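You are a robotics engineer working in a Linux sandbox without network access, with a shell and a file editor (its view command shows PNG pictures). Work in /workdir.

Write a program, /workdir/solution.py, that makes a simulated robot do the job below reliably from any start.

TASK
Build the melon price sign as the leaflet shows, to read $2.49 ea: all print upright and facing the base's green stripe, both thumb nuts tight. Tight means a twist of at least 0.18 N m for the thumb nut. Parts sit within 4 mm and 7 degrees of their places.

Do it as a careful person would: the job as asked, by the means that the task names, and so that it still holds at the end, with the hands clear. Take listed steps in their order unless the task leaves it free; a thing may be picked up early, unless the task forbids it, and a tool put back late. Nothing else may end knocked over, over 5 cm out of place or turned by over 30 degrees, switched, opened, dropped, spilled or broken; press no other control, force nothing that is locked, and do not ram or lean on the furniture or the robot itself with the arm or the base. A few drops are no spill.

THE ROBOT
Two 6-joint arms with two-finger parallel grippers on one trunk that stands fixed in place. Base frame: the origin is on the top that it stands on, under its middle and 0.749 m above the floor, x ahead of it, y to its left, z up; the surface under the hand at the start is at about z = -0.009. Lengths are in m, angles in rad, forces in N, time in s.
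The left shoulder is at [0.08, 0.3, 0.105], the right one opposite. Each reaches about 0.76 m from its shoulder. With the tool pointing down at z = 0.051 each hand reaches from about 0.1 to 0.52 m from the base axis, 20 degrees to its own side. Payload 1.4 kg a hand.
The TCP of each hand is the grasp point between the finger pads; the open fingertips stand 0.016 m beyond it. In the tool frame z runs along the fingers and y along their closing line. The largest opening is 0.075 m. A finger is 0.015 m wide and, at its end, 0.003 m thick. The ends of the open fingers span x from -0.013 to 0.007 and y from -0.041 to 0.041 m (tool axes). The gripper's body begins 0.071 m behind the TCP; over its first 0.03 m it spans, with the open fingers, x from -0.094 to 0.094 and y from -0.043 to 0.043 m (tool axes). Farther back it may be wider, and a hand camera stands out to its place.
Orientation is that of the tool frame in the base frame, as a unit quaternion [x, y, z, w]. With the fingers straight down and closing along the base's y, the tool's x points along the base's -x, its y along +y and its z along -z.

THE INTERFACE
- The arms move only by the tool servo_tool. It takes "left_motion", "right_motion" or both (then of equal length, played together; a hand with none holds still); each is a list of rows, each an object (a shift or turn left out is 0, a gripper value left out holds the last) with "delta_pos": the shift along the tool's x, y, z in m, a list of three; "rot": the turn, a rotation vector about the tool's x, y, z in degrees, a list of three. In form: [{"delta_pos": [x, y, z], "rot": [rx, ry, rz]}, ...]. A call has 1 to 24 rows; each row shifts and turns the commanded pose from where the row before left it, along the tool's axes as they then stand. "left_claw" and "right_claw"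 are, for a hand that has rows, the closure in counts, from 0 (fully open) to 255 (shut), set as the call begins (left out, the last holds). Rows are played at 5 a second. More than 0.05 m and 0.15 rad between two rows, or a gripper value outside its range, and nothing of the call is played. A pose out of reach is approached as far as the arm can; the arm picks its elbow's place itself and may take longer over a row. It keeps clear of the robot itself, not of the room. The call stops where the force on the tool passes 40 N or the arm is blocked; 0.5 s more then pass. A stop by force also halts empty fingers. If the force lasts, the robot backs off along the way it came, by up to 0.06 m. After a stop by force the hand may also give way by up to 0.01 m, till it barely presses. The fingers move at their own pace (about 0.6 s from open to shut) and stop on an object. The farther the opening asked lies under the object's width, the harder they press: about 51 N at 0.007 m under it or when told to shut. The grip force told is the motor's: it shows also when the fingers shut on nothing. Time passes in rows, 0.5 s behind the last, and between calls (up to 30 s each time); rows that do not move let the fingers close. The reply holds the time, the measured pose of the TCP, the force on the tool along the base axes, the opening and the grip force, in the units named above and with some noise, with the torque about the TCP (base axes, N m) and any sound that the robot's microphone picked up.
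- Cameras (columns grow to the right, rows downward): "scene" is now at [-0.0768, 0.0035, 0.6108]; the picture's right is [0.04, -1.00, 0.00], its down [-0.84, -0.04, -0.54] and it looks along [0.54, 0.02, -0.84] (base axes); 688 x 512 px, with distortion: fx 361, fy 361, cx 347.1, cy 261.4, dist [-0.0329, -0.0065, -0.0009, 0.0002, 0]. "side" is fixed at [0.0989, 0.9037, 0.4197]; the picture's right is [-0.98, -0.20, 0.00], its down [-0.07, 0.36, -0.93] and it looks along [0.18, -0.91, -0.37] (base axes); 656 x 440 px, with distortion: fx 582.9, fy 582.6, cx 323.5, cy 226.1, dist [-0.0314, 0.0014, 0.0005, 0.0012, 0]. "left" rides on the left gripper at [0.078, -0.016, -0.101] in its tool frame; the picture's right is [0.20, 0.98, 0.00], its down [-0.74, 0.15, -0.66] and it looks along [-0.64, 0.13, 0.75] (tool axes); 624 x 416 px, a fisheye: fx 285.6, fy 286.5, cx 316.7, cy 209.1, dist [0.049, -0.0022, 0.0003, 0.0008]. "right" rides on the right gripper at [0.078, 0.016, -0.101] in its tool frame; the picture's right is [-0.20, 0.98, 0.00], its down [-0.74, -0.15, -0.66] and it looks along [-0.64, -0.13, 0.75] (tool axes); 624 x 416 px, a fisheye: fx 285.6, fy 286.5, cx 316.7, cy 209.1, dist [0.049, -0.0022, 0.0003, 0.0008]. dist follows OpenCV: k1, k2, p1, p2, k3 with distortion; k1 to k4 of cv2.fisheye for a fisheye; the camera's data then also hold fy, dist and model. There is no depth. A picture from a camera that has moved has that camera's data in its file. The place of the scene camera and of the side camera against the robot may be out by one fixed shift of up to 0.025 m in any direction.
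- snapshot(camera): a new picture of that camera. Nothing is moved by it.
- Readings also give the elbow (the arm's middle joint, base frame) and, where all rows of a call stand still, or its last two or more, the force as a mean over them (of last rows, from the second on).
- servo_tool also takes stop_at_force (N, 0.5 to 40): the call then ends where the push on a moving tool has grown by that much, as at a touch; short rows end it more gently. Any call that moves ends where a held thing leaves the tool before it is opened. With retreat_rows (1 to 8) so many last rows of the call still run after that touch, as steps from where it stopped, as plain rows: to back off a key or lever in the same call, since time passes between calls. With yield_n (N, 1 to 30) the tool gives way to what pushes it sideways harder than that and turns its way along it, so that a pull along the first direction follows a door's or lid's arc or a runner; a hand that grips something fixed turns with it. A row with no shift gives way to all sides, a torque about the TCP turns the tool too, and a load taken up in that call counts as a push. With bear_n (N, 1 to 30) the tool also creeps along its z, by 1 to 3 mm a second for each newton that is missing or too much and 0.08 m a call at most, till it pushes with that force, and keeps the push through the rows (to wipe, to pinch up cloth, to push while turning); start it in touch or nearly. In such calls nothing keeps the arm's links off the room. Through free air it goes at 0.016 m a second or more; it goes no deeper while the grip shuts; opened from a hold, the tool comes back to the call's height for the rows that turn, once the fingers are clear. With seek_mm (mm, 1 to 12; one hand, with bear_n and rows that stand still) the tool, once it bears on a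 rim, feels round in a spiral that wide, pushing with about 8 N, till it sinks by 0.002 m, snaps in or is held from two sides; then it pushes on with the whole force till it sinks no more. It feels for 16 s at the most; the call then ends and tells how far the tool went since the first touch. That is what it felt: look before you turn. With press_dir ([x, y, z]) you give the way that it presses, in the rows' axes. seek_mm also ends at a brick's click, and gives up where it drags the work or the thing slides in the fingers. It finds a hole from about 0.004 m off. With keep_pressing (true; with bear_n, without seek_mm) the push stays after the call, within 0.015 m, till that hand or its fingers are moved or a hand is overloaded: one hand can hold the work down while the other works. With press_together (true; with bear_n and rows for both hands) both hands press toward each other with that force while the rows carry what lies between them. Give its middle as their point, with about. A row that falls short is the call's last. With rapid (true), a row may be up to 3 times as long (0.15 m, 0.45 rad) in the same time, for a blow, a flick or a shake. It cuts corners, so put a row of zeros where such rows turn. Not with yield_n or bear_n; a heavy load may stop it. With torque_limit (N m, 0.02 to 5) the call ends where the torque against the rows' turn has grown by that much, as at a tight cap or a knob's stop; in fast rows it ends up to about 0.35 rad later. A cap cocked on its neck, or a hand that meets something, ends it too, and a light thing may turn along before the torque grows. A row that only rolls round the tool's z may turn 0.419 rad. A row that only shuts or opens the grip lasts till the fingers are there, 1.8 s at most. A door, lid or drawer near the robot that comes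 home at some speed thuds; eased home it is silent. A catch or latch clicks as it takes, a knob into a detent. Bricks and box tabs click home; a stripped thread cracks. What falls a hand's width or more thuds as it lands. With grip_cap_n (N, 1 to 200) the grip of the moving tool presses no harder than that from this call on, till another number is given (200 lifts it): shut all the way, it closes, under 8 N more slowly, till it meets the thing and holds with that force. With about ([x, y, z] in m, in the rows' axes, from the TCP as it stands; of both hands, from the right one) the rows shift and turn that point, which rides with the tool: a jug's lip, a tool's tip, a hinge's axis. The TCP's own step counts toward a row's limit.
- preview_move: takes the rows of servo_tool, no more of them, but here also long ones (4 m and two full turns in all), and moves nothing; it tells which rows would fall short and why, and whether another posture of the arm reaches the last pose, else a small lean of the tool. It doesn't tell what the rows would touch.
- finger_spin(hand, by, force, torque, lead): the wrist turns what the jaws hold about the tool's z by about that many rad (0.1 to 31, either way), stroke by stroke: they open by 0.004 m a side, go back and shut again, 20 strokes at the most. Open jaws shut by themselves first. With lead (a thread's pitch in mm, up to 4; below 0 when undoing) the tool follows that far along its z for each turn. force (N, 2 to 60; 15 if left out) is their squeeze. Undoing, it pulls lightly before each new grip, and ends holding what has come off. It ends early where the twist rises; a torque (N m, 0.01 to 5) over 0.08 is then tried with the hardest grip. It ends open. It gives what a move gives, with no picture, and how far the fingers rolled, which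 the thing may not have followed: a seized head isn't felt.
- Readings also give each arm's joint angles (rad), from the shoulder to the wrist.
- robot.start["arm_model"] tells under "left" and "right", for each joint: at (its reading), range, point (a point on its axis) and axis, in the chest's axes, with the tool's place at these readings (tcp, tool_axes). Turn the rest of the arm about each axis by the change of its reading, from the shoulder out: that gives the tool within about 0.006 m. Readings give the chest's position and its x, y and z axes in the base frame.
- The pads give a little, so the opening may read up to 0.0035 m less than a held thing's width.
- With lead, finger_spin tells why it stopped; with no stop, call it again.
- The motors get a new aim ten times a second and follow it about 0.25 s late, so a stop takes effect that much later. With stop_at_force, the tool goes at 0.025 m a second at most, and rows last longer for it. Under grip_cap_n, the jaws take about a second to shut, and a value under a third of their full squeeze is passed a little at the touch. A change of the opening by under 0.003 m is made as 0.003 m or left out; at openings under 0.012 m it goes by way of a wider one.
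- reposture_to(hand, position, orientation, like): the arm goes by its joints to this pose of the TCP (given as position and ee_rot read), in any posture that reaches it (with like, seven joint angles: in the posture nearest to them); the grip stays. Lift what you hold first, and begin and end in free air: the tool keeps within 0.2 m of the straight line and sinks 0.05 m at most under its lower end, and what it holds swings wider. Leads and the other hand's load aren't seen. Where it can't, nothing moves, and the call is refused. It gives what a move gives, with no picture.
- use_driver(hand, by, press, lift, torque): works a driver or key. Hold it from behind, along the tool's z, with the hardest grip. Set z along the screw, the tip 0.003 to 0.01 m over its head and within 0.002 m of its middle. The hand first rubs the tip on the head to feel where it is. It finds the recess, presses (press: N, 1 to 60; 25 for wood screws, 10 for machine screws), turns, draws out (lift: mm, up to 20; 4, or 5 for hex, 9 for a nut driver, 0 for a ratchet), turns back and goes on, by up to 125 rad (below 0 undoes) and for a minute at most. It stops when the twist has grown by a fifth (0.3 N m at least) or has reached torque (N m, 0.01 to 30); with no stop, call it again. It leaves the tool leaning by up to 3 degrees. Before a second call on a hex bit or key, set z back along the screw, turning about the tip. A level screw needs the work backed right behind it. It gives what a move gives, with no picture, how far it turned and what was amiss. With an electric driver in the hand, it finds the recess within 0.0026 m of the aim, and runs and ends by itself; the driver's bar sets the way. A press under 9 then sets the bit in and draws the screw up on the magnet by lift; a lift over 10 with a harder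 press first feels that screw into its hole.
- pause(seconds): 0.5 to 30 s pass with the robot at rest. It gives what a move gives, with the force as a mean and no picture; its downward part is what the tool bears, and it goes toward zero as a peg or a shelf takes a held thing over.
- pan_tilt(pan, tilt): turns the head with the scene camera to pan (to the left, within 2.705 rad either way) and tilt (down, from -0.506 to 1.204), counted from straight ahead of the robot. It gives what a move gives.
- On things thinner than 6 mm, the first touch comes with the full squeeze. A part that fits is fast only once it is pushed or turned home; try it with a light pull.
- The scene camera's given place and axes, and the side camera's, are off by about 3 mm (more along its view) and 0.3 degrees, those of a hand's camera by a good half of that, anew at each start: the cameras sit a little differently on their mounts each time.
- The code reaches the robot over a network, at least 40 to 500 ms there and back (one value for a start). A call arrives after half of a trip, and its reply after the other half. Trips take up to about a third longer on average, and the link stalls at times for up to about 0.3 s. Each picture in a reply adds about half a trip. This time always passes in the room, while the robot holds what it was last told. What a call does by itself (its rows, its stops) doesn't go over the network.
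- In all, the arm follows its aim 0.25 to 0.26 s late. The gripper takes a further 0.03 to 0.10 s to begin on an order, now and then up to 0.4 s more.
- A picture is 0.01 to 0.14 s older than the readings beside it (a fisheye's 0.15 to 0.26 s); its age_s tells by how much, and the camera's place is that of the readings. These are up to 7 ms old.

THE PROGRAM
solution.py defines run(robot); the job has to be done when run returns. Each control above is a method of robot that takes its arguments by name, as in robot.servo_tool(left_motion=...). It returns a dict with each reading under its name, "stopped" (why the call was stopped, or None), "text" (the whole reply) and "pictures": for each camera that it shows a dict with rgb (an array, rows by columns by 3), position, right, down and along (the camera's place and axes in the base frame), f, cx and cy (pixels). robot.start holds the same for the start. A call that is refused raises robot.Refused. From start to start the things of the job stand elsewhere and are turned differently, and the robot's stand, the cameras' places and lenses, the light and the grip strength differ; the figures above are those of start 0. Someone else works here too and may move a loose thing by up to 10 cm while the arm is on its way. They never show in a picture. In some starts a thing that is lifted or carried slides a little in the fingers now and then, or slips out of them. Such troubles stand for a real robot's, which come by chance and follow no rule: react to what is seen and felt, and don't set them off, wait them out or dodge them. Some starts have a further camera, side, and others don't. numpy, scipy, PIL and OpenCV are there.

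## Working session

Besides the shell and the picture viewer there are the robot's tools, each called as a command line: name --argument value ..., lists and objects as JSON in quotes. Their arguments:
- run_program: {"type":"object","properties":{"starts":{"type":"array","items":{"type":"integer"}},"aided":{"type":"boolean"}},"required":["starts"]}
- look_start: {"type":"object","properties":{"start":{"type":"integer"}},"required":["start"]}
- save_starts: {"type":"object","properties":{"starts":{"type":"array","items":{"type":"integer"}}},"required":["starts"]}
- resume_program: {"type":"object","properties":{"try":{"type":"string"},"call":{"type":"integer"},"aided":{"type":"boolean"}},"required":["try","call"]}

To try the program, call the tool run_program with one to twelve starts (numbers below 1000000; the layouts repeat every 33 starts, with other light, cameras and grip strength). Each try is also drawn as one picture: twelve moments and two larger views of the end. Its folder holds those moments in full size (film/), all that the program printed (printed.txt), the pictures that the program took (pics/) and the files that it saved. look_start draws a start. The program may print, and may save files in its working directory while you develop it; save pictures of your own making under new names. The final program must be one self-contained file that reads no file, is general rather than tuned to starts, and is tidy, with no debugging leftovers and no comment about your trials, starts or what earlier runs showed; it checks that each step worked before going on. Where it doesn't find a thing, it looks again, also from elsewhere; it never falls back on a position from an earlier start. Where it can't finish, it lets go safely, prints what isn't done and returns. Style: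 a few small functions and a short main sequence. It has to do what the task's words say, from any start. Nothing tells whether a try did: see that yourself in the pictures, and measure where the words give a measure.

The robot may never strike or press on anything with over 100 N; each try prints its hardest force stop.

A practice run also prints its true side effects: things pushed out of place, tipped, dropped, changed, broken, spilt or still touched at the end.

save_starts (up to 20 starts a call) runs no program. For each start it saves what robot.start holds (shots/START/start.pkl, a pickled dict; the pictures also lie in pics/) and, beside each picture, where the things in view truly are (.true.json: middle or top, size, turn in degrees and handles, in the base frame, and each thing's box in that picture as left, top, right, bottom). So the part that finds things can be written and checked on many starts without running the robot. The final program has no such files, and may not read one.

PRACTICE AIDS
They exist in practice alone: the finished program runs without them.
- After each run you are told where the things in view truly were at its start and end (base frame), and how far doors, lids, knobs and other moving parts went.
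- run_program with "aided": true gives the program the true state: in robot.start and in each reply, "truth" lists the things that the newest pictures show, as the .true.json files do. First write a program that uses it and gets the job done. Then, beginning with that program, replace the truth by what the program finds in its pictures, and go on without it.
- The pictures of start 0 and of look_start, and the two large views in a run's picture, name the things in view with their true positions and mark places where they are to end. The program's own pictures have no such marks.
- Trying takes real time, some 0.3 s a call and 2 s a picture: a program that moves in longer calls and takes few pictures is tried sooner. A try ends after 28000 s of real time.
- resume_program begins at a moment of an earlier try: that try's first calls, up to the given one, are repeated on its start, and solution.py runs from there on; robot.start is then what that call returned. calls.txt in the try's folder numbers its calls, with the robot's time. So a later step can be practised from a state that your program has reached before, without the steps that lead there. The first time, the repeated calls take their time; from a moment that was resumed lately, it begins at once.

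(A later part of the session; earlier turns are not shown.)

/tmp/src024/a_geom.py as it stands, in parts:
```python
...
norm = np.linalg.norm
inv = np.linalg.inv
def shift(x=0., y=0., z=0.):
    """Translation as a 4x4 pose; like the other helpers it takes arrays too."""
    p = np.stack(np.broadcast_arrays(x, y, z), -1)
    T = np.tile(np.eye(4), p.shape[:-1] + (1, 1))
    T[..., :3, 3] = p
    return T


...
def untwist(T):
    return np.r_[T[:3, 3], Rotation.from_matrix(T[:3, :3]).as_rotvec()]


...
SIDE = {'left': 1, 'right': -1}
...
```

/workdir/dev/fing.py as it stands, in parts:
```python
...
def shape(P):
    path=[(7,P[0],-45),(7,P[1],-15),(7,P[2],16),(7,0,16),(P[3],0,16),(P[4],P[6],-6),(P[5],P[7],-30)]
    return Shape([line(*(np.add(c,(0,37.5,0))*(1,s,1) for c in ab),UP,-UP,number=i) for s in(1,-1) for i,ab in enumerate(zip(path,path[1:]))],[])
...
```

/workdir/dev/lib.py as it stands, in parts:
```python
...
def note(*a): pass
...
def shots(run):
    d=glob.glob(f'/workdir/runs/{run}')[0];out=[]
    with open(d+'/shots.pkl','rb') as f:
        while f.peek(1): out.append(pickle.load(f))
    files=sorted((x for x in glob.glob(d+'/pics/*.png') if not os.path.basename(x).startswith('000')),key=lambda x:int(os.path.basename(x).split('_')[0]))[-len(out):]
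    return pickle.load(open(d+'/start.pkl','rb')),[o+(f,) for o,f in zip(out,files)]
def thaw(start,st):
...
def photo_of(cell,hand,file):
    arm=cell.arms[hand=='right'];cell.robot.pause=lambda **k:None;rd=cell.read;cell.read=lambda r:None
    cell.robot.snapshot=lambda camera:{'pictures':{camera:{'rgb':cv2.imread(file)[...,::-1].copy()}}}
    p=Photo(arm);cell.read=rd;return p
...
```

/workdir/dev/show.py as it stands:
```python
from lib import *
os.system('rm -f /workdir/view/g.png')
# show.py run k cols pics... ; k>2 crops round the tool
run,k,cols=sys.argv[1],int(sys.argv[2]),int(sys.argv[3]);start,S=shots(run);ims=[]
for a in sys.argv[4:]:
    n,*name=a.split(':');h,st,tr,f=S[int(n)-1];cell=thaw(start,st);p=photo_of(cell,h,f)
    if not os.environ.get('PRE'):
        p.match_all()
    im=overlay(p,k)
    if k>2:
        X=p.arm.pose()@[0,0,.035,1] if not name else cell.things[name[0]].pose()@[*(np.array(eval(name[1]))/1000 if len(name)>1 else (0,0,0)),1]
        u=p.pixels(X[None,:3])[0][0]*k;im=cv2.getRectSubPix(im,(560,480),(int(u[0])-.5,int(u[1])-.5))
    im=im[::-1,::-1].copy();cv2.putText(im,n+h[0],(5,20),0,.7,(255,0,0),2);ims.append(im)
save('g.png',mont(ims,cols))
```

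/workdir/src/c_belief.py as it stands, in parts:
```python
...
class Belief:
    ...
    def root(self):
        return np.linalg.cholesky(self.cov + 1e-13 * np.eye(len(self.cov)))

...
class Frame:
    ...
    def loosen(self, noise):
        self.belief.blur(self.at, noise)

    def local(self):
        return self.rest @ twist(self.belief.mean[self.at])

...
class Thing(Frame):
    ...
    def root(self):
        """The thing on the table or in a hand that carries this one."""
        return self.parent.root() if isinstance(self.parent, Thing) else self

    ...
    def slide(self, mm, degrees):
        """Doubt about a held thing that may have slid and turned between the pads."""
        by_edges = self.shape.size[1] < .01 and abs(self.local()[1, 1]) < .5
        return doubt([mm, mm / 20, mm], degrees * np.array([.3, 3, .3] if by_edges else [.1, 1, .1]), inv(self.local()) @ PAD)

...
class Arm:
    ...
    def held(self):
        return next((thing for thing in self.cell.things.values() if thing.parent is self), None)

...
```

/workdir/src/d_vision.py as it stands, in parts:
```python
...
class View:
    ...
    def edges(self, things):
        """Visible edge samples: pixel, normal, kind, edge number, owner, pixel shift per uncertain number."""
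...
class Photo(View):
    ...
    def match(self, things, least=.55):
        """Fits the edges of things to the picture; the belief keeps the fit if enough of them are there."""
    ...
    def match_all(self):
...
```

run_program --starts '[151,155,156,157,125,126,127,128,129,130,131,132]'

```text
start 151: the program ran to its end; ended at 2526 s after 1928 calls; force stops 0; side effects: none; picture: runs/026_start151/film.png
truly, at the start (base frame, m): sign base middle [0.283, 0.163, 0.007], turned -84.0 degrees; nine tile middle [0.223, 0.562, 0.035], turned -110.0 degrees; dollar tile middle [0.205, 0.511, 0.035], turned -110.0 degrees; two tile middle [0.169, 0.409, 0.035], turned -110.0 degrees; each tile middle [0.271, 0.487, 0.067], turned -110.0 degrees; four tile middle [0.253, 0.436, 0.067], turned -110.0 degrees; grooved post middle [0.442, 0.495, 0.083], turned -81.0 degrees; grooved post middle [0.451, 0.436, 0.083], turned -81.0 degrees; origin strip middle [0.108, 0.008, 0.004], turned -92.0 degrees; name panel middle [0.351, -0.157, 0.023], turned -85.0 degrees; cross bar middle [0.496, -0.086, 0.001], turned -88.0 degrees; melon topper middle [0.474, 0.285, 0.032], turned -81.0 degrees; star topper middle [0.462, 0.366, 0.044], turned -81.0 degrees; thumb nut middle [0.378, 0.184, 0.003], turned -98.0 degrees; thumb nut middle [0.178, 0.218, 0.003], turned -6.0 degrees; five tile middle [0.289, 0.538, 0.067], turned -110.0 degrees
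truly, at the end (base frame, m): sign base middle [0.284, 0.163, 0.007], turned -84.0 degrees; nine tile middle [0.288, 0.122, 0.041], turned -83.0 degrees; dollar tile middle [0.275, 0.245, 0.041], turned -84.0 degrees; two tile middle [0.279, 0.204, 0.041], turned -84.0 degrees; each tile middle [0.292, 0.082, 0.041], turned -84.0 degrees; four tile middle [0.283, 0.163, 0.041], turned -84.0 degrees; grooved post middle [0.296, 0.048, 0.083], turned 95.0 degrees; grooved post middle [0.271, 0.278, 0.083], turned -85.0 degrees; origin strip middle [0.284, 0.163, 0.085], turned -84.0 degrees; name panel middle [0.283, 0.163, 0.118], turned -84.0 degrees; cross bar middle [0.285, 0.164, 0.148], turned -84.0 degrees; melon topper middle [0.28, 0.209, 0.167], turned -84.0 degrees; star topper middle [0.289, 0.12, 0.178], turned -84.0 degrees; thumb nut middle [0.271, 0.281, 0.161], turned -19.0 degrees; thumb nut middle [0.296, 0.045, 0.161], turned -56.0 degrees; three tile middle [0.235, 0.385, 0.067], turned -110.0 degrees
nut 2: the nut 2 is not where it was
The sign is built.

start 155: the program ran to its end; ended at 2828 s after 2142 calls; force stops 0; side effects: none; picture: runs/026_start155/film.png
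truly, at the start (base frame, m): sign base middle [0.199, 0.191, 0.002], turned -87.0 degrees; nine tile middle [0.306, 0.566, 0.03], turned -98.0 degrees; dollar tile middle [0.299, 0.512, 0.03], turned -98.0 degrees; two tile middle [0.284, 0.405, 0.03], turned -98.0 degrees; each tile middle [0.368, 0.503, 0.062], turned -98.0 degrees; four tile middle [0.357, 0.45, 0.062], turned -98.0 degrees; grooved post middle [0.506, 0.399, 0.078], turned -102.0 degrees; grooved post middle [0.494, 0.341, 0.078], turned -102.0 degrees; origin strip middle [0.136, -0.147, -0.001], turned 115.0 degrees; name panel middle [0.333, -0.098, 0.018], turned -91.0 degrees; cross bar middle [0.407, -0.092, -0.004], turned -93.0 degrees; melon topper middle [0.463, 0.192, 0.027], turned -102.0 degrees; star topper middle [0.48, 0.272, 0.039], turned -102.0 degrees; thumb nut middle [0.138, 0.001, -0.002], turned 22.0 degrees; thumb nut middle [0.466, -0.045, -0.002], turned -31.0 degrees; five tile middle [0.375, 0.556, 0.062], turned -98.0 degrees
truly, at the end (base frame, m): sign base middle [0.199, 0.191, 0.002], turned -88.0 degrees; nine tile middle [0.199, 0.149, 0.036], turned -88.0 degrees; dollar tile middle [0.196, 0.272, 0.036], turned -88.0 degrees; two tile middle [0.197, 0.232, 0.036], turned -88.0 degrees; each tile middle [0.202, 0.109, 0.036], turned -88.0 degrees; four tile middle [0.199, 0.191, 0.036], turned -88.0 degrees; grooved post middle [0.204, 0.075, 0.078], turned 92.0 degrees; grooved post middle [0.194, 0.306, 0.078], turned -89.0 degrees; origin strip middle [0.199, 0.19, 0.08], turned -88.0 degrees; name panel middle [0.199, 0.19, 0.113], turned -87.0 degrees; cross bar middle [0.2, 0.192, 0.143], turned -87.0 degrees; melon topper middle [0.198, 0.237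, 0.162], turned -87.0 degrees; star topper middle [0.202, 0.147, 0.174], turned -87.0 degrees; thumb nut middle [0.194, 0.309, 0.157], turned 71.0 degrees; thumb nut middle [0.204, 0.072, 0.157], turned -116.0 degrees; three tile middle [0.354, 0.395, 0.062], turned -98.0 degrees
The sign is built.

start 156: the program ran to its end; ended at 2859 s after 2388 calls; force stops 0; side effects: none; picture: runs/026_start156/film.png
truly, at the start (base frame, m): sign base middle [0.274, 0.124, 0.003], turned 89.0 degrees; nine tile middle [0.26, 0.536, 0.031], turned -115.0 degrees; dollar tile middle [0.237, 0.487, 0.031], turned -115.0 degrees; two tile middle [0.192, 0.389, 0.031], turned -115.0 degrees; each tile middle [0.301, 0.457, 0.063], turned -115.0 degrees; four tile middle [0.278, 0.408, 0.063], turned -115.0 degrees; grooved post middle [0.44, 0.554, 0.079], turned -98.0 degrees; grooved post middle [0.432, 0.495, 0.079], turned -98.0 degrees; origin strip middle [0.132, -0.015, 0.0], turned -87.0 degrees; name panel middle [0.274, -0.183, 0.019], turned -91.0 degrees; cross bar middle [0.389, -0.171, -0.003], turned -83.0 degrees; melon topper middle [0.411, 0.344, 0.028], turned -98.0 degrees; star topper middle [0.422, 0.425, 0.04], turned -98.0 degrees; thumb nut middle [0.481, -0.16, -0.001], turned -138.0 degrees; thumb nut middle [0.372, 0.111, -0.001], turned -103.0 degrees; five tile middle [0.324, 0.506, 0.063], turned -115.0 degrees
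truly, at the end (base frame, m): sign base middle [0.274, 0.124, 0.003], turned 89.0 degrees; nine tile middle [0.275, 0.165, 0.037], turned 89.0 degrees; dollar tile middle [0.295, 0.03, 0.018], turned 2.0 degrees; two tile middle [0.274, 0.083, 0.037], turned 89.0 degrees; each tile middle [0.278, 0.206, 0.037], turned 89.0 degrees; four tile middle [0.274, 0.124, 0.037], turned 89.0 degrees; grooved post middle [0.44, 0.554, 0.079], turned -98.0 degrees; grooved post middle [0.273, -0.056, 0.0], turned 89.0 degrees; origin strip middle [0.132, -0.015, 0.0], turned -87.0 degrees; name panel middle [0.274, -0.183, 0.019], turned -91.0 degrees; cross bar middle [0.389, -0.171, -0.003], turned -83.0 degrees; melon topper middle [0.411, 0.344, 0.028], turned -98.0 degrees; star topper middle [0.422, 0.425, 0.04], turned -98.0 degrees; thumb nut middle [0.481, -0.16, -0.001], turned -138.0 degrees; thumb nut middle [0.372, 0.111, -0.001], turned -103.0 degrees; three tile middle [0.255, 0.359, 0.063], turned -115.0 degrees
tile 4: stopped in row 24 (left hand): the held thing left the tool; the commanded pose is now the measured one
post 1: the post 1 is caught on the way to its seat
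post 1: the post 1 is caught on the way to its seat
post 1: the left arm is held back
post 1: the post 1 does not go in
post 1: the post 1 does not go in
post 1: the post 1 does not go in
post 1: the post 1 does not go in
post 1: the post 1 does not go in
post 1: the post 1 does not go in
post 1: the post 1 does not go in
Not done (the post 1 does not go in): post 1, post 2, origin strip, name panel, cross bar, nut 1, nut 2, melon topper, star topper

start 157: the simulator could not run this start; take another

start 125: the program ran to its end; ended at 2478 s after 1900 calls; force stops 0; side effects: none; picture: runs/026_start125/film.png
truly, at the start (base frame, m): sign base middle [0.308, 0.0, 0.002], turned -90.0 degrees; nine tile middle [0.239, 0.406, 0.03], turned -104.0 degrees; dollar tile middle [0.225, 0.354, 0.03], turned -104.0 degrees; two tile middle [0.199, 0.249, 0.03], turned -104.0 degrees; each tile middle [0.293, 0.337, 0.062], turned -104.0 degrees; four tile middle [0.28, 0.285, 0.062], turned -104.0 degrees; grooved post middle [0.469, 0.302, 0.078], turned -90.0 degrees; grooved post middle [0.468, 0.242, 0.078], turned -90.0 degrees; origin strip middle [0.509, -0.227, -0.001], turned 76.0 degrees; name panel middle [0.308, -0.289, 0.018], turned -80.0 degrees; cross bar middle [0.426, -0.292, -0.004], turned -87.0 degrees; melon topper middle [0.467, 0.09, 0.027], turned -90.0 degrees; star topper middle [0.468, 0.172, 0.039], turned -90.0 degrees; thumb nut middle [0.101, 0.041, -0.002], turned 7.0 degrees; thumb nut middle [0.16, 0.049, -0.002], turned -133.0 degrees; five tile middle [0.306, 0.389, 0.062], turned -104.0 degrees
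truly, at the end (base frame, m): sign base middle [0.308, 0.0, 0.002], turned -90.0 degrees; nine tile middle [0.305, -0.041, 0.036], turned -90.0 degrees; dollar tile middle [0.308, 0.082, 0.036], turned -90.0 degrees; two tile middle [0.308, 0.041, 0.036], turned -90.0 degrees; each tile middle [0.307, -0.082, 0.036], turned -90.0 degrees; four tile middle [0.307, 0.0, 0.036], turned -90.0 degrees; grooved post middle [0.307, -0.116, 0.078], turned 88.0 degrees; grooved post middle [0.308, 0.116, 0.078], turned -91.0 degrees; origin strip middle [0.308, 0.0, 0.08], turned -90.0 degrees; name panel middle [0.308, 0.0, 0.113], turned -90.0 degrees; cross bar middle [0.309, 0.001, 0.143], turned 90.0 degrees; melon topper middle [0.309, 0.046, 0.162], turned -90.0 degrees; star topper middle [0.308, -0.045, 0.174], turned -90.0 degrees; thumb nut middle [0.307, -0.119, 0.157], turned -122.0 degrees; thumb nut middle [0.308, 0.119, 0.157], turned -93.0 degrees; three tile middle [0.267, 0.232, 0.062], turned -104.0 degrees
tile ea: the tile ea sticks
The sign is built.

start 126: the program ran to its end; ended at 2749 s after 2086 calls; force stops 0; side effects: none; picture: runs/026_start126/film.png
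truly, at the start (base frame, m): sign base middle [0.232, -0.215, 0.005], turned 86.0 degrees; nine tile middle [0.163, 0.167, 0.033], turned -68.0 degrees; dollar tile middle [0.183, 0.117, 0.033], turned -68.0 degrees; two tile middle [0.223, 0.017, 0.033], turned -68.0 degrees; each tile middle [0.248, 0.143, 0.065], turned -68.0 degrees; four tile middle [0.268, 0.093, 0.065], turned -68.0 degrees; grooved post middle [0.448, 0.098, 0.081], turned -83.0 degrees; grooved post middle [0.456, 0.039, 0.081], turned -83.0 degrees; origin strip middle [0.061, -0.528, 0.002], turned 91.0 degrees; name panel middle [0.27, -0.509, 0.021], turned -97.0 degrees; cross bar middle [0.363, -0.596, -0.001], turned -88.0 degrees; melon topper middle [0.475, -0.112, 0.03], turned -83.0 degrees; star topper middle [0.464, -0.031, 0.042], turned -83.0 degrees; thumb nut middle [0.379, -0.178, 0.001], turned 42.0 degrees; thumb nut middle [0.351, -0.069, 0.001], turned -17.0 degrees; five tile middle [0.228, 0.193, 0.065], turned -68.0 degrees
truly, at the end (base frame, m): sign base middle [0.232, -0.215, 0.005], turned 86.0 degrees; nine tile middle [0.234, -0.174, 0.039], turned 86.0 degrees; dollar tile middle [0.226, -0.296, 0.039], turned 86.0 degrees; two tile middle [0.229, -0.255, 0.039], turned 86.0 degrees; each tile middle [0.238, -0.133, 0.039], turned 86.0 degrees; four tile middle [0.232, -0.215, 0.039], turned 86.0 degrees; grooved post middle [0.24, -0.099, 0.081], turned -94.0 degrees; grooved post middle [0.224, -0.33, 0.081], turned 86.0 degrees; origin strip middle [0.232, -0.214, 0.083], turned 86.0 degrees; name panel middle [0.232, -0.215, 0.116], turned 86.0 degrees; cross bar middle [0.232, -0.214, 0.146], turned 86.0 degrees; melon topper middle [0.229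, -0.259, 0.165], turned 87.0 degrees; star topper middle [0.234, -0.168, 0.177], turned 86.0 degrees; thumb nut middle [0.241, -0.096, 0.16], turned -12.0 degrees; thumb nut middle [0.224, -0.333, 0.16], turned -137.0 degrees; five tile middle [0.228, 0.193, 0.065], turned -68.0 degrees
The sign is built.

start 127: the program ran to its end; ended at 2993 s after 2161 calls; force stops 0; side effects: none; picture: runs/026_start127/film.png
truly, at the start (base frame, m): sign base middle [0.394, 0.098, 0.009], turned -36.0 degrees; nine tile middle [0.291, 0.559, 0.037], turned -120.0 degrees; dollar tile middle [0.264, 0.512, 0.037], turned -120.0 degrees; two tile middle [0.209, 0.419, 0.037], turned -120.0 degrees; each tile middle [0.324, 0.477, 0.069], turned -120.0 degrees; four tile middle [0.297, 0.43, 0.069], turned -120.0 degrees; grooved post middle [0.463, 0.493, 0.085], turned -78.0 degrees; grooved post middle [0.476, 0.434, 0.085], turned -78.0 degrees; origin strip middle [0.115, -0.075, 0.006], turned -79.0 degrees; name panel middle [0.315, -0.192, 0.024], turned -92.0 degrees; cross bar middle [0.477, -0.199, 0.003], turned -85.0 degrees; melon topper middle [0.507, 0.285, 0.034], turned -78.0 degrees; star topper middle [0.49, 0.365, 0.045], turned -78.0 degrees; thumb nut middle [0.162, 0.151, 0.004], turned 172.0 degrees; thumb nut middle [0.289, 0.308, 0.004], turned 140.0 degrees; seven tile middle [0.237, 0.466, 0.037], turned -120.0 degrees
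truly, at the end (base frame, m): sign base middle [0.394, 0.098, 0.009], turned -36.0 degrees; nine tile middle [0.427, 0.074, 0.043], turned -36.0 degrees; dollar tile middle [0.328, 0.147, 0.043], turned -36.0 degrees; two tile middle [0.361, 0.122, 0.043], turned -36.0 degrees; each tile middle [0.46, 0.05, 0.043], turned -36.0 degrees; four tile middle [0.394, 0.098, 0.043], turned -36.0 degrees; grooved post middle [0.487, 0.029, 0.085], turned 143.0 degrees; grooved post middle [0.3, 0.167, 0.085], turned -37.0 degrees; origin strip middle [0.394, 0.098, 0.087], turned -36.0 degrees; name panel middle [0.394, 0.098, 0.119], turned -36.0 degrees; cross bar middle [0.393, 0.099, 0.15], turned -36.0 degrees; melon topper middle [0.357, 0.126, 0.169], turned -36.0 degrees; star topper middle [0.43, 0.073, 0.18], turned -36.0 degrees; thumb nut middle [0.298, 0.169, 0.163], turned 140.0 degrees; thumb nut middle [0.49, 0.027, 0.163], turned 16.0 degrees; three tile middle [0.27, 0.384, 0.069], turned -120.0 degrees
cross bar: stopped in row 5 (left hand): the held thing left the tool; the commanded pose is now the measured one
The sign is built.

start 128: the program ran to its end; ended at 2896 s after 2199 calls; force stops 0; side effects: none; picture: runs/026_start128/film.png
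truly, at the start (base frame, m): sign base middle [0.269, 0.054, 0.01], turned 87.0 degrees; nine tile middle [0.242, 0.423, 0.038], turned -76.0 degrees; dollar tile middle [0.254, 0.37, 0.038], turned -76.0 degrees; two tile middle [0.28, 0.265, 0.038], turned -76.0 degrees; each tile middle [0.322, 0.387, 0.07], turned -76.0 degrees; four tile middle [0.335, 0.334, 0.07], turned -76.0 degrees; grooved post middle [0.501, 0.471, 0.086], turned -108.0 degrees; grooved post middle [0.482, 0.414, 0.086], turned -108.0 degrees; origin strip middle [0.151, -0.158, 0.007], turned -99.0 degrees; name panel middle [0.305, -0.23, 0.026], turned -97.0 degrees; cross bar middle [0.511, -0.247, 0.004], turned -147.0 degrees; melon topper middle [0.434, 0.27, 0.035], turned -108.0 degrees; star topper middle [0.46, 0.348, 0.047], turned -108.0 degrees; thumb nut middle [0.412, 0.09, 0.006], turned 93.0 degrees; thumb nut middle [0.509, 0.164, 0.006], turned 96.0 degrees; panel holder middle [0.28, -0.227, 0.005], turned -97.0 degrees
truly, at the end (base frame, m): sign base middle [0.269, 0.054, 0.01], turned 87.0 degrees; nine tile middle [0.272, 0.095, 0.044], turned 87.0 degrees; dollar tile middle [0.265, -0.028, 0.044], turned 87.0 degrees; two tile middle [0.267, 0.013, 0.044], turned 87.0 degrees; each tile middle [0.274, 0.135, 0.044], turned 87.0 degrees; four tile middle [0.269, 0.054, 0.044], turned 87.0 degrees; grooved post middle [0.263, -0.062, 0.086], turned 86.0 degrees; grooved post middle [0.275, 0.169, 0.086], turned -94.0 degrees; origin strip middle [0.269, 0.054, 0.088], turned 87.0 degrees; name panel middle [0.269, 0.054, 0.121], turned 87.0 degrees; cross bar middle [0.269, 0.055, 0.151], turned -93.0 degrees; melon topper middle [0.267, 0.009, 0.17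], turned 87.0 degrees; star topper middle [0.271, 0.099, 0.182], turned 87.0 degrees; thumb nut middle [0.263, -0.065, 0.165], turned 91.0 degrees; thumb nut middle [0.276, 0.172, 0.165], turned 31.0 degrees; five tile middle [0.31, 0.439, 0.07], turned -76.0 degrees
name panel: the right arm is held back
name panel: the name panel cannot be lined up
name panel: the right arm is held back
name panel: the right arm is held back
The sign is built.

start 129: the program ran to its end; ended at 2960 s after 1940 calls; force stops 0; side effects: none; picture: runs/026_start129/film.png
truly, at the start (base frame, m): sign base middle [0.265, -0.1, 0.007], turned -109.0 degrees; nine tile middle [0.252, 0.274, 0.035], turned -105.0 degrees; dollar tile middle [0.238, 0.222, 0.035], turned -105.0 degrees; two tile middle [0.211, 0.117, 0.035], turned -105.0 degrees; each tile middle [0.306, 0.204, 0.067], turned -105.0 degrees; four tile middle [0.292, 0.152, 0.067], turned -105.0 degrees; grooved post middle [0.414, 0.292, 0.083], turned -91.0 degrees; grooved post middle [0.413, 0.231, 0.083], turned -90.0 degrees; origin strip middle [0.49, -0.194, 0.004], turned -94.0 degrees; name panel middle [0.318, -0.447, 0.023], turned -88.0 degrees; cross bar middle [0.475, -0.461, 0.001], turned 67.0 degrees; melon topper middle [0.411, 0.08, 0.032], turned -91.0 degrees; star topper middle [0.412, 0.162, 0.044], turned -91.0 degrees; thumb nut middle [0.166, -0.3, 0.003], turned 72.0 degrees; thumb nut middle [0.469, -0.046, 0.003], turned 114.0 degrees; five tile middle [0.32, 0.256, 0.067], turned -105.0 degrees
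truly, at the end (base frame, m): sign base middle [0.265, -0.1, 0.007], turned -109.0 degrees; nine tile middle [0.252, -0.138, 0.041], turned -109.0 degrees; dollar tile middle [0.291, -0.022, 0.041], turned -109.0 degrees; two tile middle [0.278, -0.061, 0.041], turned -109.0 degrees; each tile middle [0.239, -0.177, 0.041], turned -109.0 degrees; four tile middle [0.265, -0.1, 0.041], turned -109.0 degrees; grooved post middle [0.227, -0.209, 0.083], turned 71.0 degrees; grooved post middle [0.302, 0.01, 0.083], turned -109.0 degrees; origin strip middle [0.264, -0.099, 0.085], turned -109.0 degrees; name panel middle [0.264, -0.099, 0.118], turned -109.0 degrees; cross bar middle [0.265, -0.099, 0.148], turned -108.0 degrees; melon topper middle [0.279, -0.056, 0.167], turned -108.0 degrees; star topper middle [0.25, -0.141, 0.179], turned -108.0 degrees; thumb nut middle [0.226, -0.211, 0.162], turned 59.0 degrees; thumb nut middle [0.302, 0.013, 0.162], turned 46.0 degrees; five tile middle [0.32, 0.256, 0.067], turned -105.0 degrees
The sign is built.

start 130: the program ran to its end; ended at 2844 s after 1792 calls; force stops 0; side effects: none; picture: runs/026_start130/film.png
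truly, at the start (base frame, m): sign base middle [0.316, -0.021, 0.005], turned -93.0 degrees; nine tile middle [0.276, 0.359, 0.033], turned -96.0 degrees; dollar tile middle [0.271, 0.305, 0.033], turned -96.0 degrees; two tile middle [0.26, 0.197, 0.033], turned -96.0 degrees; each tile middle [0.34, 0.298, 0.065], turned -96.0 degrees; four tile middle [0.335, 0.244, 0.065], turned -96.0 degrees; grooved post middle [0.454, 0.333, 0.081], turned -78.0 degrees; grooved post middle [0.466, 0.274, 0.081], turned -78.0 degrees; origin strip middle [0.098, -0.129, 0.002], turned -72.0 degrees; name panel middle [0.319, -0.333, 0.02], turned -91.0 degrees; cross bar middle [0.426, -0.225, -0.001], turned 104.0 degrees; melon topper middle [0.498, 0.125, 0.03], turned -78.0 degrees; star topper middle [0.481, 0.205, 0.041], turned -78.0 degrees; thumb nut middle [0.125, 0.152, 0.0], turned 82.0 degrees; thumb nut middle [0.235, 0.098, 0.0], turned 8.0 degrees; five tile middle [0.346, 0.352, 0.065], turned -96.0 degrees
truly, at the end (base frame, m): sign base middle [0.316, -0.022, 0.005], turned -93.0 degrees; nine tile middle [0.314, -0.063, 0.039], turned -93.0 degrees; dollar tile middle [0.321, 0.06, 0.039], turned -93.0 degrees; two tile middle [0.319, 0.019, 0.039], turned -93.0 degrees; each tile middle [0.312, -0.104, 0.039], turned -93.0 degrees; four tile middle [0.316, -0.022, 0.039], turned -93.0 degrees; grooved post middle [0.31, -0.137, 0.081], turned 86.0 degrees; grooved post middle [0.323, 0.094, 0.081], turned -94.0 degrees; origin strip middle [0.317, -0.021, 0.083], turned -93.0 degrees; name panel middle [0.317, -0.021, 0.115], turned -93.0 degrees; cross bar middle [0.317, -0.02, 0.145], turned 87.0 degrees; melon topper middle [0.319, 0.024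, 0.164], turned -93.0 degrees; star topper middle [0.315, -0.066, 0.176], turned -93.0 degrees; thumb nut middle [0.31, -0.14, 0.159], turned 61.0 degrees; thumb nut middle [0.323, 0.097, 0.159], turned 77.0 degrees; five tile middle [0.345, 0.352, 0.065], turned -96.0 degrees
The sign is built.

start 131: the program ran to its end; ended at 2384 s after 1906 calls; force stops 0; side effects: none; picture: runs/026_start131/film.png
truly, at the start (base frame, m): sign base middle [0.274, -0.237, 0.002], turned -88.0 degrees; nine tile middle [0.069, 0.132, 0.03], turned -73.0 degrees; dollar tile middle [0.085, 0.081, 0.03], turned -73.0 degrees; two tile middle [0.116, -0.023, 0.03], turned -73.0 degrees; each tile middle [0.152, 0.101, 0.062], turned -73.0 degrees; four tile middle [0.168, 0.049, 0.062], turned -73.0 degrees; grooved post middle [0.303, 0.181, 0.078], turned -77.0 degrees; grooved post middle [0.317, 0.123, 0.078], turned -77.0 degrees; origin strip middle [0.308, -0.534, 0.007], turned -87.0 degrees; name panel middle [0.358, -0.531, 0.018], turned -87.0 degrees; cross bar middle [0.201, -0.472, -0.004], turned -90.0 degrees; melon topper middle [0.352, -0.025, 0.027], turned -77.0 degrees; star topper middle [0.333, 0.055, 0.039], turned -77.0 degrees; thumb nut middle [0.435, -0.359, -0.002], turned 82.0 degrees; thumb nut middle [0.4, -0.209, -0.002], turned -101.0 degrees; leaflet middle [0.559, -0.086, 0.123], turned -89.0 degrees
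truly, at the end (base frame, m): sign base middle [0.274, -0.237, 0.002], turned -88.0 degrees; nine tile middle [0.276, -0.279, 0.036], turned -88.0 degrees; dollar tile middle [0.271, -0.155, 0.036], turned -88.0 degrees; two tile middle [0.273, -0.196, 0.036], turned -88.0 degrees; each tile middle [0.277, -0.319, 0.036], turned -88.0 degrees; four tile middle [0.274, -0.237, 0.036], turned -88.0 degrees; grooved post middle [0.278, -0.353, 0.078], turned 91.0 degrees; grooved post middle [0.27, -0.121, 0.078], turned -89.0 degrees; origin strip middle [0.274, -0.237, 0.08], turned -88.0 degrees; name panel middle [0.274, -0.237, 0.113], turned -88.0 degrees; cross bar middle [0.274, -0.236, 0.143], turned 92.0 degrees; melon topper middle [0.272, -0.191, 0.162], turned -88.0 degrees; star topper middle [0.274, -0.281, 0.174], turned -88.0 degrees; thumb nut middle [0.278, -0.356, 0.157], turned 56.0 degrees; thumb nut middle [0.27, -0.118, 0.157], turned 0.0 degrees; five tile middle [0.136, 0.153, 0.062], turned -73.0 degrees
melon topper: the melon topper does not go in
melon topper: the melon topper does not go in
The sign is built.

start 132: the program ran to its end; ended at 2870 s after 2120 calls; force stops 0; side effects: none; picture: runs/026_start132/film.png
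truly, at the start (base frame, m): sign base middle [0.285, -0.209, 0.007], turned 85.0 degrees; nine tile middle [0.233, 0.194, 0.035], turned -103.0 degrees; dollar tile middle [0.221, 0.141, 0.035], turned -103.0 degrees; two tile middle [0.197, 0.036, 0.035], turned -103.0 degrees; each tile middle [0.289, 0.126, 0.067], turned -103.0 degrees; four tile middle [0.277, 0.073, 0.067], turned -103.0 degrees; grooved post middle [0.487, 0.111, 0.083], turned -106.0 degrees; grooved post middle [0.47, 0.054, 0.083], turned -106.0 degrees; origin strip middle [0.408, -0.569, 0.004], turned -92.0 degrees; name panel middle [0.333, -0.5, 0.022], turned -81.0 degrees; cross bar middle [0.531, -0.526, 0.001], turned 104.0 degrees; melon topper middle [0.428, -0.092, 0.032], turned -106.0 degrees; star topper middle [0.451, -0.014, 0.043], turned -106.0 degrees; thumb nut middle [0.152, -0.409, 0.002], turned -155.0 degrees; thumb nut middle [0.39, -0.243, 0.002], turned 59.0 degrees; five tile middle [0.301, 0.178, 0.067], turned -103.0 degrees
truly, at the end (base frame, m): sign base middle [0.285, -0.209, 0.007], turned 85.0 degrees; nine tile middle [0.289, -0.168, 0.041], turned 85.0 degrees; dollar tile middle [0.278, -0.29, 0.041], turned 84.0 degrees; two tile middle [0.281, -0.249, 0.041], turned 84.0 degrees; each tile middle [0.292, -0.127, 0.041], turned 85.0 degrees; four tile middle [0.285, -0.209, 0.041], turned 85.0 degrees; grooved post middle [0.296, -0.094, 0.083], turned -95.0 degrees; grooved post middle [0.275, -0.324, 0.083], turned 85.0 degrees; origin strip middle [0.286, -0.209, 0.085], turned 85.0 degrees; name panel middle [0.286, -0.209, 0.117], turned 85.0 degrees; cross bar middle [0.286, -0.21, 0.148], turned -95.0 degrees; melon topper middle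 [0.283, -0.255, 0.167], turned 85.0 degrees; star topper middle [0.293, -0.165, 0.178], turned 85.0 degrees; thumb nut middle [0.276, -0.327, 0.161], turned 170.0 degrees; thumb nut middle [0.297, -0.091, 0.161], turned 18.0 degrees; five tile middle [0.301, 0.178, 0.067], turned -103.0 degrees
melon topper: the melon topper does not go in
The sign is built.
```

```bash
cd /workdir; ls -d runs/026*157 runs/024*123 2>&1; ./lk 026_start156 "PLAN post" SETBACK post1 | tail -12; grep -n "SITS\|PLAN tile\|STOP" runs/026_start156/log.txt | cut -c1-110 | head -24
```

```text
ls: cannot access 'runs/026*157': No such file or directory
ls: cannot access 'runs/024*123': No such file or directory
 922 PLAN post 1 call 707 [('left', [0.0, 0.095], -25)] 0.19
 922 PLAN post 1 call 707 [('left', [0.0, 0.095], -20)] 0.19
 922 PLAN post 1 call 707 [('left', [0.0, 0.095], -20)] 0.19
209l 210l 211l 212l 952 GRIP 17.80
213l 51/69 956 PLAN post 1 call 733 [('left', [0.0, 0.094], -21)] 0.14
 965 moved nut 2 [3.4 10.3 3. 10.4] [-0.6 -3.5 0. -0. -0. 8.4]
214l 48/71 965 .. [-3.1 -0.3 64.9] [-3.1 -0. 65.1] [1.5, -1.7, 0.6]
215l 44/70 216r 20/29 974 .. [-3.6 -0.4 66.6] [-3.6 -0.1 66.8] [2.1, -2.9, 0.6]
217l 43/70 218r 24/31 983 .. [-9. 0.3 15.9] [-9. 0.3 15.8] [2.0, -2.5, 4.9]
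 983 STEP 0
219l 43/70 220r 26/32 989 .. [-8.8 0.4 16. ] [-8.8 0.3 15.1] [0.4, -0.4, 10.3]
 989 SETBACK the post 1 is caught on the way to its seat
13: 114 PLAN tile $ call 55 [('left', [0.0, 0.054], -10)] 0.30
20: 140 PLAN tile $ call 77 [('left', [0.001, 0.053], -10)] 0.21
82: 226 SITS [ -0.2  -0.  -12. ] [ -0.2   0.3 -11.9]
83: 226 PLAN tile 2. call 166 [('left', [0.0, 0.054], -20)] 0.33
90: 257 PLAN tile 2. call 188 [('left', [-0.0, 0.054], -20)] 0.17
128: 319 SITS [ -0.3   0.  -11.9] [ -0.3   0.  -12. ]
129: 319 PLAN tile 4 call 246 [('left', [0.0, 0.054], -20)] 0.29
136: 345 PLAN tile 4 call 265 [('left', [0.001, 0.054], -20)] 0.16
137: 345 STOP stopped in row 24 (left hand): the held thing left the tool; the commanded pose is now the measu
160: 512 PLAN tile 4 call 336 [('right', [0.0, 0.048], -82), ('left', [0.0, 0.017], -140), ('right', [0.0, 0.0
167: 544 PLAN tile 4 call 363 [('right', [0.0, 0.048], -81), ('left', [0.0, 0.017], -140), ('right', [0.0, 0.0
176: 584 PLAN tile 4 call 393 [('left', [-0.001, 0.017], -140), ('right', [0.0, 0.054], -25)] 2.43
184: 620 PLAN tile 4 call 422 [('right', [-0.0, 0.053], -25)] 0.17
235: 704 SITS [  0.1  -0.  -11.9] [  0.1  -0.1 -12.1]
236: 704 PLAN tile 9 call 500 [('left', [0.0, 0.054], -20)] 0.32
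243: 734 PLAN tile 9 call 524 [('left', [-0.001, 0.055], -21)] 0.17
285: 800 SITS [  0.    0.1 -12. ] [  0.    0.2 -12. ]
286: 800 PLAN tile ea call 588 [('left', [0.0, 0.054], -20)] 0.25
293: 831 PLAN tile ea call 613 [('left', [-0.0, 0.055], -21)] 0.15
358: 922 SITS [  0.2   0.  -11.9] [  0.2   0.2 -12. ]
```

```bash
cd /workdir/dev && sed -n '76,82p;230,235p' ../runs/026_start156/log.txt | grep pic | cut -c1-100; grep -n 'tile\$' ../runs/026_start156/log.txt | awk -F: '$1>82' | cut -c1-100 | head -12; python show.py 026_start156 1 2 214 216 219 220
```

```text
 218   pic 50 l [ 0.   0.3 -0.1] base:34/45 tile$:15/16
 220   pic 51 r [-0. -0. -0.] base:61/67 tile$:14/16
 225   pic 52 l [-0.1  0.2  0.4] base:31/36
 226   pic 53 r [-0.1 -0.   0. ] base:63/63
 702   pic 143 r [ 0.1 -0.1  0.1] base:30/30
 704   pic 144 l [ 0.   0.  -0.1] base:50/52
434:1240   pic 257 l [0.8 0.9 0.1] post1:74/87 base:15/17 tile$:6/14
447:1262   pic 265 l [-0.2 -0.2 -0.1] post1:73/86 base:15/17 tile$:6/13
458:1278   pic 271 l [-0.   0.2  0. ] post1:74/86 base:14/17 tile$:5/13
461:1284   pic 273 l [ 0.2 -0.1  0. ] post1:77/86 base:15/17 tile$:5/13
464:1290   pic 275 l [-0.4  0.  -0.1] post1:73/86 base:14/17 tile$:6/13
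467:1296   pic 277 l [ 0.1  0.1 -0.1] post1:74/86 base:15/17 tile$:5/13
471:1300   pic 279 l [ 0.1 -0.  -0.1] post1:73/86 base:15/17 tile$:5/13
475:1305   pic 281 l [-0.2  0.1 -0.1] post1:73/86 base:15/17 tile$:6/13
482:1316   pic 285 l [-0.1 -0.2 -0.1] post1:73/86 base:14/17 tile$:5/13
485:1322   pic 287 l [ 0.1 -0.3  0.2] post1:73/86 base:15/17 tile$:6/13
488:1328   pic 289 l [ 0.   0.2 -0.4] post1:74/86 base:13/17 tile$:5/13
491:1334   pic 291 l [-0.2 -0.3  0.2] post1:74/86 base:15/17 tile$:6/13
```

View /workdir/view/g.png

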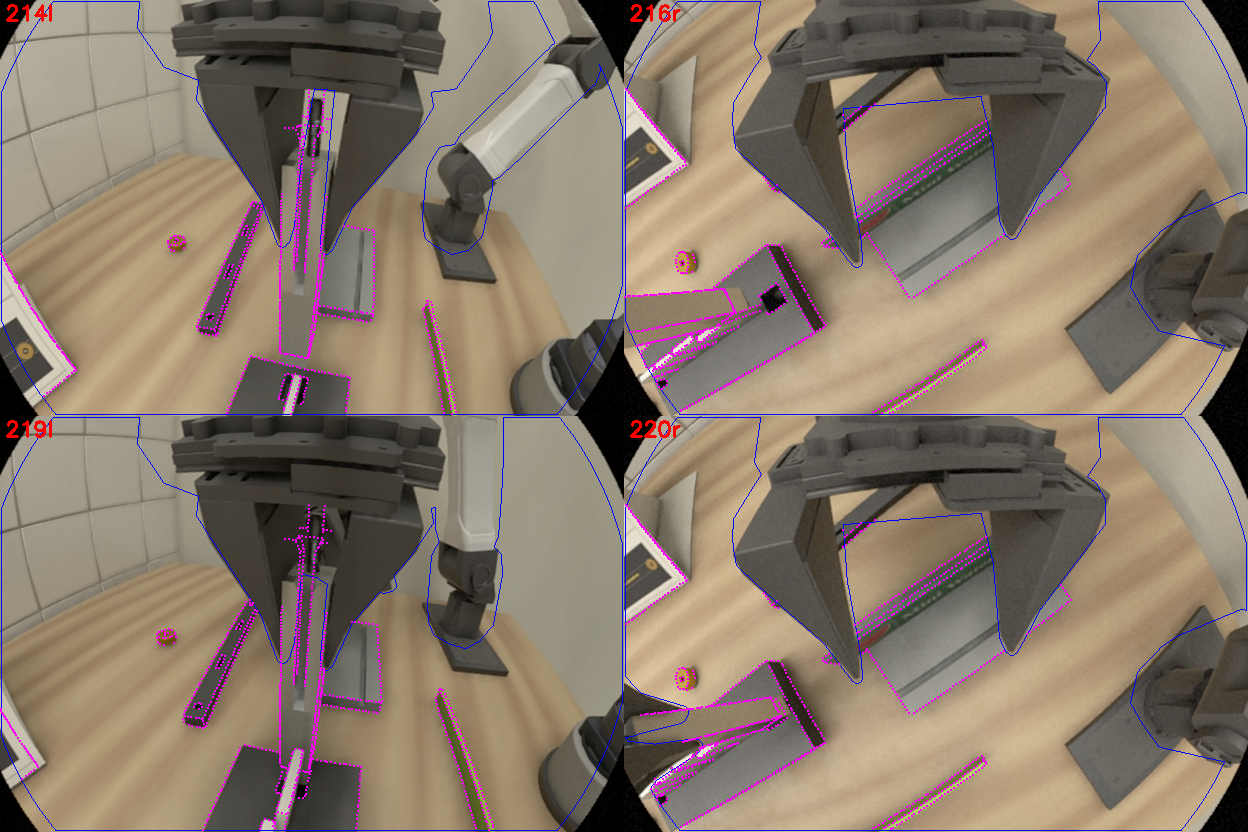

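```bash
cd /workdir && ./ed <<'E'
@@ d span
    def match_loosely(self
==
    def match_ends
==
    def match_loosely(self, thing, things, noise, jumps=(0,)):
        """Like match, but lets the thing have moved by a jump and the noise where that explains clearly more edges."""
        belief, outcomes = self.cell.belief, []
        prior = belief.mean, belief.cov
        for loose, jump in [(False, 0)] + [(True, jump) for jump in jumps]:
            belief.mean, belief.cov = prior
            thing.loosen(noise * loose)
            belief.mean[thing.at[:3]] += jump
            share = self.match(things)
            count = sum(self.expected[t] for t in things)
            missing = (1 - share) * count + loose * (.07 * count + 1.5) + .3 * self.surprise
            if not loose or (share > .6 and count > .7 * outcomes[0][1]):
                outcomes.append((missing, count, belief.mean, belief.cov, self.expected.copy(), self.found.copy()))
            if share > .88 or count < 8:
                break
        _, _, belief.mean, belief.cov, self.expected, self.found = min(outcomes, key=lambda outcome: outcome[0])
        if belief.mean is not outcomes[0][2]:
            note('   moved', thing.name, np.array([o[:2] for o in outcomes]).ravel(), 1000 * (belief.mean - prior[0])[thing.at])

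@@ d sub
    if sought and sought.root() is not sought
==
    if sought and sought.parent in arm.cell.arms and photo.share(sought) < .85:
        photo.match_loosely(sought, [sought], sought.slide(3, 3), SLIDES)
    if sought and sought.root() is not sought
@@ d sub
def look(arm, sought=None):
==
SLIDES = np.kron([[-.008], [.008], [-.016], [.016]], [[0, 0, 1], [1, 0, 0]])


def look(arm, sought=None):
E
cd dev && cat > j1.py <<'E'
from lib import *
from multiprocessing import Pool
def one(run):
    ev=[];k=9
    for l in open(f'/workdir/runs/{run}/log.txt'):
        w=l.split()
        if len(w)<2: continue
        if w[1]=='PLAN': k=0
        elif w[1]=='GRIP': k=2
        elif w[1]=='pic':
            if k<3: ev.append(int(w[2]))
            k+=1
    start,S=shots(run);out=[];N=0
    for n in ev:
        h,st,tr,f=S[n-1]
        if not any(t[2] in SIDE for t in st['things']): continue
        cell=thaw(start,st);t=cell.arms[0].held() or cell.arms[1].held();p=photo_of(cell,h,f).match_all();N+=1
        if p.share(t)<.85:
            s,T=p.share(t),t.local();p.match_loosely(t,[t],t.slide(3,3),SLIDES);d=untwist(inv(T@shift(z=t.shape.size[2]/2))@t.local()@shift(z=t.shape.size[2]/2))
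            if norm(d[:3])>.002: out.append('%d%s %s %.2f>%.2f %s'%(n,h[0],t.name,s,p.share(t),(d[[0,2,4]]*[1000,1000,57]).round()))
    return run,N,out
runs=[os.path.basename(r) for a in sys.argv[1:] for r in sorted(glob.glob('/workdir/runs/'+a))]
for o in Pool(2).imap(one,runs): print(o)
E
time python j1.py "026*"
```

```text
('026_start125', 67, [])
('026_start126', 96, [])
('026_start127', 93, [])
('026_start128', 88, ['220l origin strip 0.50>0.70 [-22.   3.  -1.]', '336l name panel 0.80>0.83 [-1. -2. -0.]'])
('026_start129', 65, ['375l nut 1 0.66>0.78 [-7.  0. -0.]'])
('026_start130', 64, [])
('026_start131', 62, [])
('026_start132', 91, [])
('026_start151', 72, [])
('026_start155', 72, ['234r origin strip 0.84>0.82 [ 0. -2. -1.]', '241l origin strip 0.51>0.95 [-2. 18.  2.]', '245l origin strip 0.74>0.99 [-0. 14.  0.]', '246l origin strip 0.71>1.00 [-0. 13. -1.]'])
('026_start156', 72, ['213l post 1 0.72>0.88 [  0. -14.   1.]', '214l post 1 0.68>0.75 [ 1. 18. -1.]', '215l post 1 0.64>0.85 [ -0. -16.   1.]', '216r post 1 0.71>0.92 [  0. -14.   1.]', '222l post 1 0.72>0.88 [ -1. -19.   1.]', '223l post 1 0.68>0.71 [ 1. 16.  1.]', '224r post 1 0.79>0.97 [ -0. -19.   3.]', '231l post 1 0.69>0.73 [0. 8. 1.]'])
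real	2m57.875s
user	5m43.144s
sys	0m3.011s
```

```bash
cd /workdir && ./lk 026_start128 "PLAN name" "PLAN cross" mepanel | head -36 | cut -c1-115; echo; ./lk 026_start132 "PLAN melon" SETBACK ntopper | head -17;  echo; ./lk 026_start131 "PLAN melon" SETBACK ntopper | head -17
```

```text
1095 PLAN name panel call 926 [('right', [0.045, 0.026], -20)] 0.26
281r 282r 283r 284r 1124 GRIP 3.80
285r 20/21 1130 PLAN name panel call 950 [('right', [0.046, 0.025], -21)] 0.12
1136 right hand out of reach, approached as far as the arm can: row 9 (row 9: joint 4 at its end (1 is at the shoul
1142 moved base [18.8 79.1 18. 79.6] [-5.5 3.1 -0. 0. 0. 1.5]
286r 18/21 1142 .. [5.8 -2.8 18.3] [5.4 -2.8 16.6] [1.7, 3.2, -0.3]
287r 18/21 1160 moved name panel [25.1 39.3 24.2 38.9] [-0.3 -1.5 -2.4 -16.2 -20.7 18.7]
288l 25/38 1160 .. [5.1 -6.5 14.6] [5.3 -2.1 16.4] [2.3, 3.7, 0.1]
1166 moved base [15.5 40.5 13.8 39.2] [1. 1.5 -0. -0. -0. -40. ]
289r 19/21 1168 moved base [55.9 135. 29. 133. ] [1.4 -3.5 -0. 0. 0. 37.7]
290l 26/35 1168 .. [-20.5 12.8 21.1] [-19.8 12.5 14.9] [2.3, 4.0, 2.3]
1168 STEP -1
1173 SETBACK the right arm is held back
291r 19/21 1180 right hand out of reach, approached as far as the arm can: row 1 (row 1: joint 4 at its end (1 is a
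1180 right hand out of reach, approached as far as the arm can: row 1 (row 1: joint 4 at its end (1 is at the shoul
1182 right hand out of reach, approached as far as the arm can: row 1 (row 1: joint 4 at its end (1 is at the shoul
1183 right hand out of reach, approached as far as the arm can: row 2 (row 2: joint 4 at its end (1 is at the shoul
1184 PLAN name panel call 983 [('right', [0.046, 0.024], -21)] 2.23
292r 17/21 1189 .. [-7.1 4.4 18. ] [-6.2 0.9 10.4] [4.6, 6.6, 3.5]
293r 17/21 294l 38/43 1203 .. [-6.9 3.4 12.7] [-6.2 1.5 9.8] [3.4, 6.8, 2.9]
295r 19/21 296l 37/41 1212 .. [-19.9 11.1 19.6] [-19.5 10.4 11.7] [2.6, 4.9, 3.3]
1212 STEP -1
297r 19/21 298l 38/42 1218 .. [-10.9 6.2 8.1] [-9.9 5.5 8.2] [-0.2, -0.8, -2.1]
299r 19/21 300l 38/42 1224 .. [-9.3 6.2 5.3] [-8.8 5.6 7.3] [1.6, 4.1, 2.4]
301r 19/21 302l 38/42 1230 .. [-7.1 5.4 6. ] [-6.4 5. 11.1] [-1.2, -1.8, -2.3]
303r 19/21 304l 38/42 1236 .. [-7.2 5.4 6. ] [-6.4 5. 11.1] [-1.6, -1.6, -1.7]
1236 SETBACK the name panel cannot be lined up
305r 20/21 1244 right hand out of reach, approached as far as the arm can: row 8 (row 8: joint 4 at its end (1 is a
1246 right hand out of reach, approached as far as the arm can: row 4 (row 4: joint 4 at its end (1 is at the shoul
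1250 PLAN name panel call 1036 [('right', [0.046, 0.024], -21)] 1.94
306r 19/21 1258 .. [-3.3 1.1 11.8] [-2.3 -1.5 4.9] [4.7, 5.9, 3.0]
307r 19/21 308l 35/37 1268 .. [-3.3 0.3 7.4] [-3. -0.8 6.4] [3.0, 4.7, 4.2]
1273 SETBACK the right arm is held back
309r 18/21 1362 choose base 4 [93.7 93.7 0. ]
1362 choose tile holder 5 [89.5 89.4 0. ]
1362 choose post holder 3 [83.5 83.3 0. ]

2504 PLAN melon topper call 1827 [('right', [0.02, 0.034], -10), ('left', [0.0, 0.012], 140), ('right', [0.0, 0.042], -25)] 7.38
483r 484r 485r 486r 2543 GRIP 3.10
487r 2548 PLAN melon topper call 1855 [('right', [0.02, 0.032], -10), ('left', [0.0, 0.012], 140), ('right', [0.0, 0.042], -30)] 5
488r 489l 48/49 490l 43/48 491l 46/48 492l 49/51 2585 GRIP 3.20
493l 39/40 2589 PLAN melon topper call 1881 [('left', [-0.0, 0.013], 138), ('right', [0.0, 0.042], -30)] 2.31
494l 38/41 495r 28/35 496r 28/35 497r 30/36 498r 30/36 2625 GRIP 63.00
499r 35/43 2629 PLAN melon topper call 1913 [('right', [-0.0, 0.041], -32)] 0.47
500r 34/43 2638 .. [2.1 0.8 19. ] [2.1 1. 18.8] [-0.6, -0.1, 2.0]
501r 34/43 2650 moved melon topper [18.5 27.9 10. 27.7] [-0.4 -4.4 -2.3 -22.5 15.3 -54.2]
502l 22/27 2650 .. [1.7 -1.6 16.7] [1.6 -2.8 16.1] [0.0, 0.2, 0.8]
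503r 25/38 504l 19/23 2657 .. [1.9 1.8 10.5] [1.4 1.5 15.6] [1.1, 1.4, 1.2]
2657 STEP -1.00
505r 22/38 506l 15/23 2664 .. [3.5 0.6 2.8] [2.9 0.6 8. ] [-0.7, 0.4, 0.0]
0.81 507r 25/38 508l 16/23 2669 .. [3.5 0.1 1.6] [3. 0.1 6.8] [1.6, -0.5, 2.7]
-1.19 509r 26/38 510l 15/23 2674 .. [3.7 0.4 -0.1] [3.1 0.4 5.1] [0.8, 1.1, 3.5]
-3.19 511r 28/38 512l 17/23 2679 .. [3.7 0.3 -0.1] [3.1 0.3 5.1] [0.1, -0.4, 2.4]
-5.19 513r 29/38 514l 16/23 2684 .. [3.8 0.1 -0.2] [3.2 0.2 5.1] [-1.7, -0.1, 4.3]

2084 PLAN melon topper call 1645 [('left', [0.0, 0.028], -40)] 0.74
460l 461l 462l 463l 2111 GRIP 3.00
464l 31/36 2116 PLAN melon topper call 1672 [('left', [0.001, 0.028], -39)] 0.57
465l 29/35 2123 .. [0.4 -0.8 23.5] [0.4 -1. 23.8] [-2.5, 4.5, -3.4]
466l 31/36 467r 68/74 2140 .. [0.4 -0.6 23. ] [0.3 -0.9 22.7] [-2.0, 4.4, -3.1]
468l 28/36 469r 74/78 2148 .. [3.4 -0.8 8.8] [2.8 -0.8 13.9] [1.7, -4.9, 1.7]
2148 STEP -1.00
470l 27/36 471r 70/77 2154 .. [3.7 0. 3.3] [3.1 -0. 8.6] [1.5, -3.4, 0.5]
1.00 472l 27/36 473r 68/76 2158 .. [3.1 -0. 1.3] [2.5 0. 6.6] [0.3, -2.3, 1.0]
-1.00 474l 27/35 475r 70/77 2163 .. [3.5 0.1 0.9] [2.9 0. 6.3] [1.7, -2.2, 0.7]
-3.00 476l 26/33 477r 68/75 2167 .. [3. -0.1 -1. ] [2.4 -0.2 4.3] [0.8, -2.3, 1.0]
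-5.00 478l 26/33 479r 68/75 2171 .. [2.9 -0.2 -0.9] [2.3 -0.2 4.4] [0.4, -1.9, 1.7]
480l 27/36 481r 70/77 2176 .. [2. -0.2 1.9] [1.5 -0.1 7.1] [-1.6, 2.6, -2.3]
-0.14 482l 26/36 483r 68/77 2180 .. [2.4 0. 2. ] [1.8 0. 7.2] [-0.3, -1.4, 0.5]
-2.14 484l 27/36 485r 68/76 2184 .. [3. 0.3 1.6] [2.4 0.3 6.9] [1.6, -2.0, 1.8]
-4.14 486l 27/33 487r 67/74 2189 .. [3.1 0.3 -1.4] [2.6 0.3 3.9] [0.9, -2.6, 1.5]
-6.14 488l 26/33 489r 68/75 2193 .. [3.2 0.5 -1.4] [2.6 0.5 3.9] [0.1, -1.0, -0.3]
```

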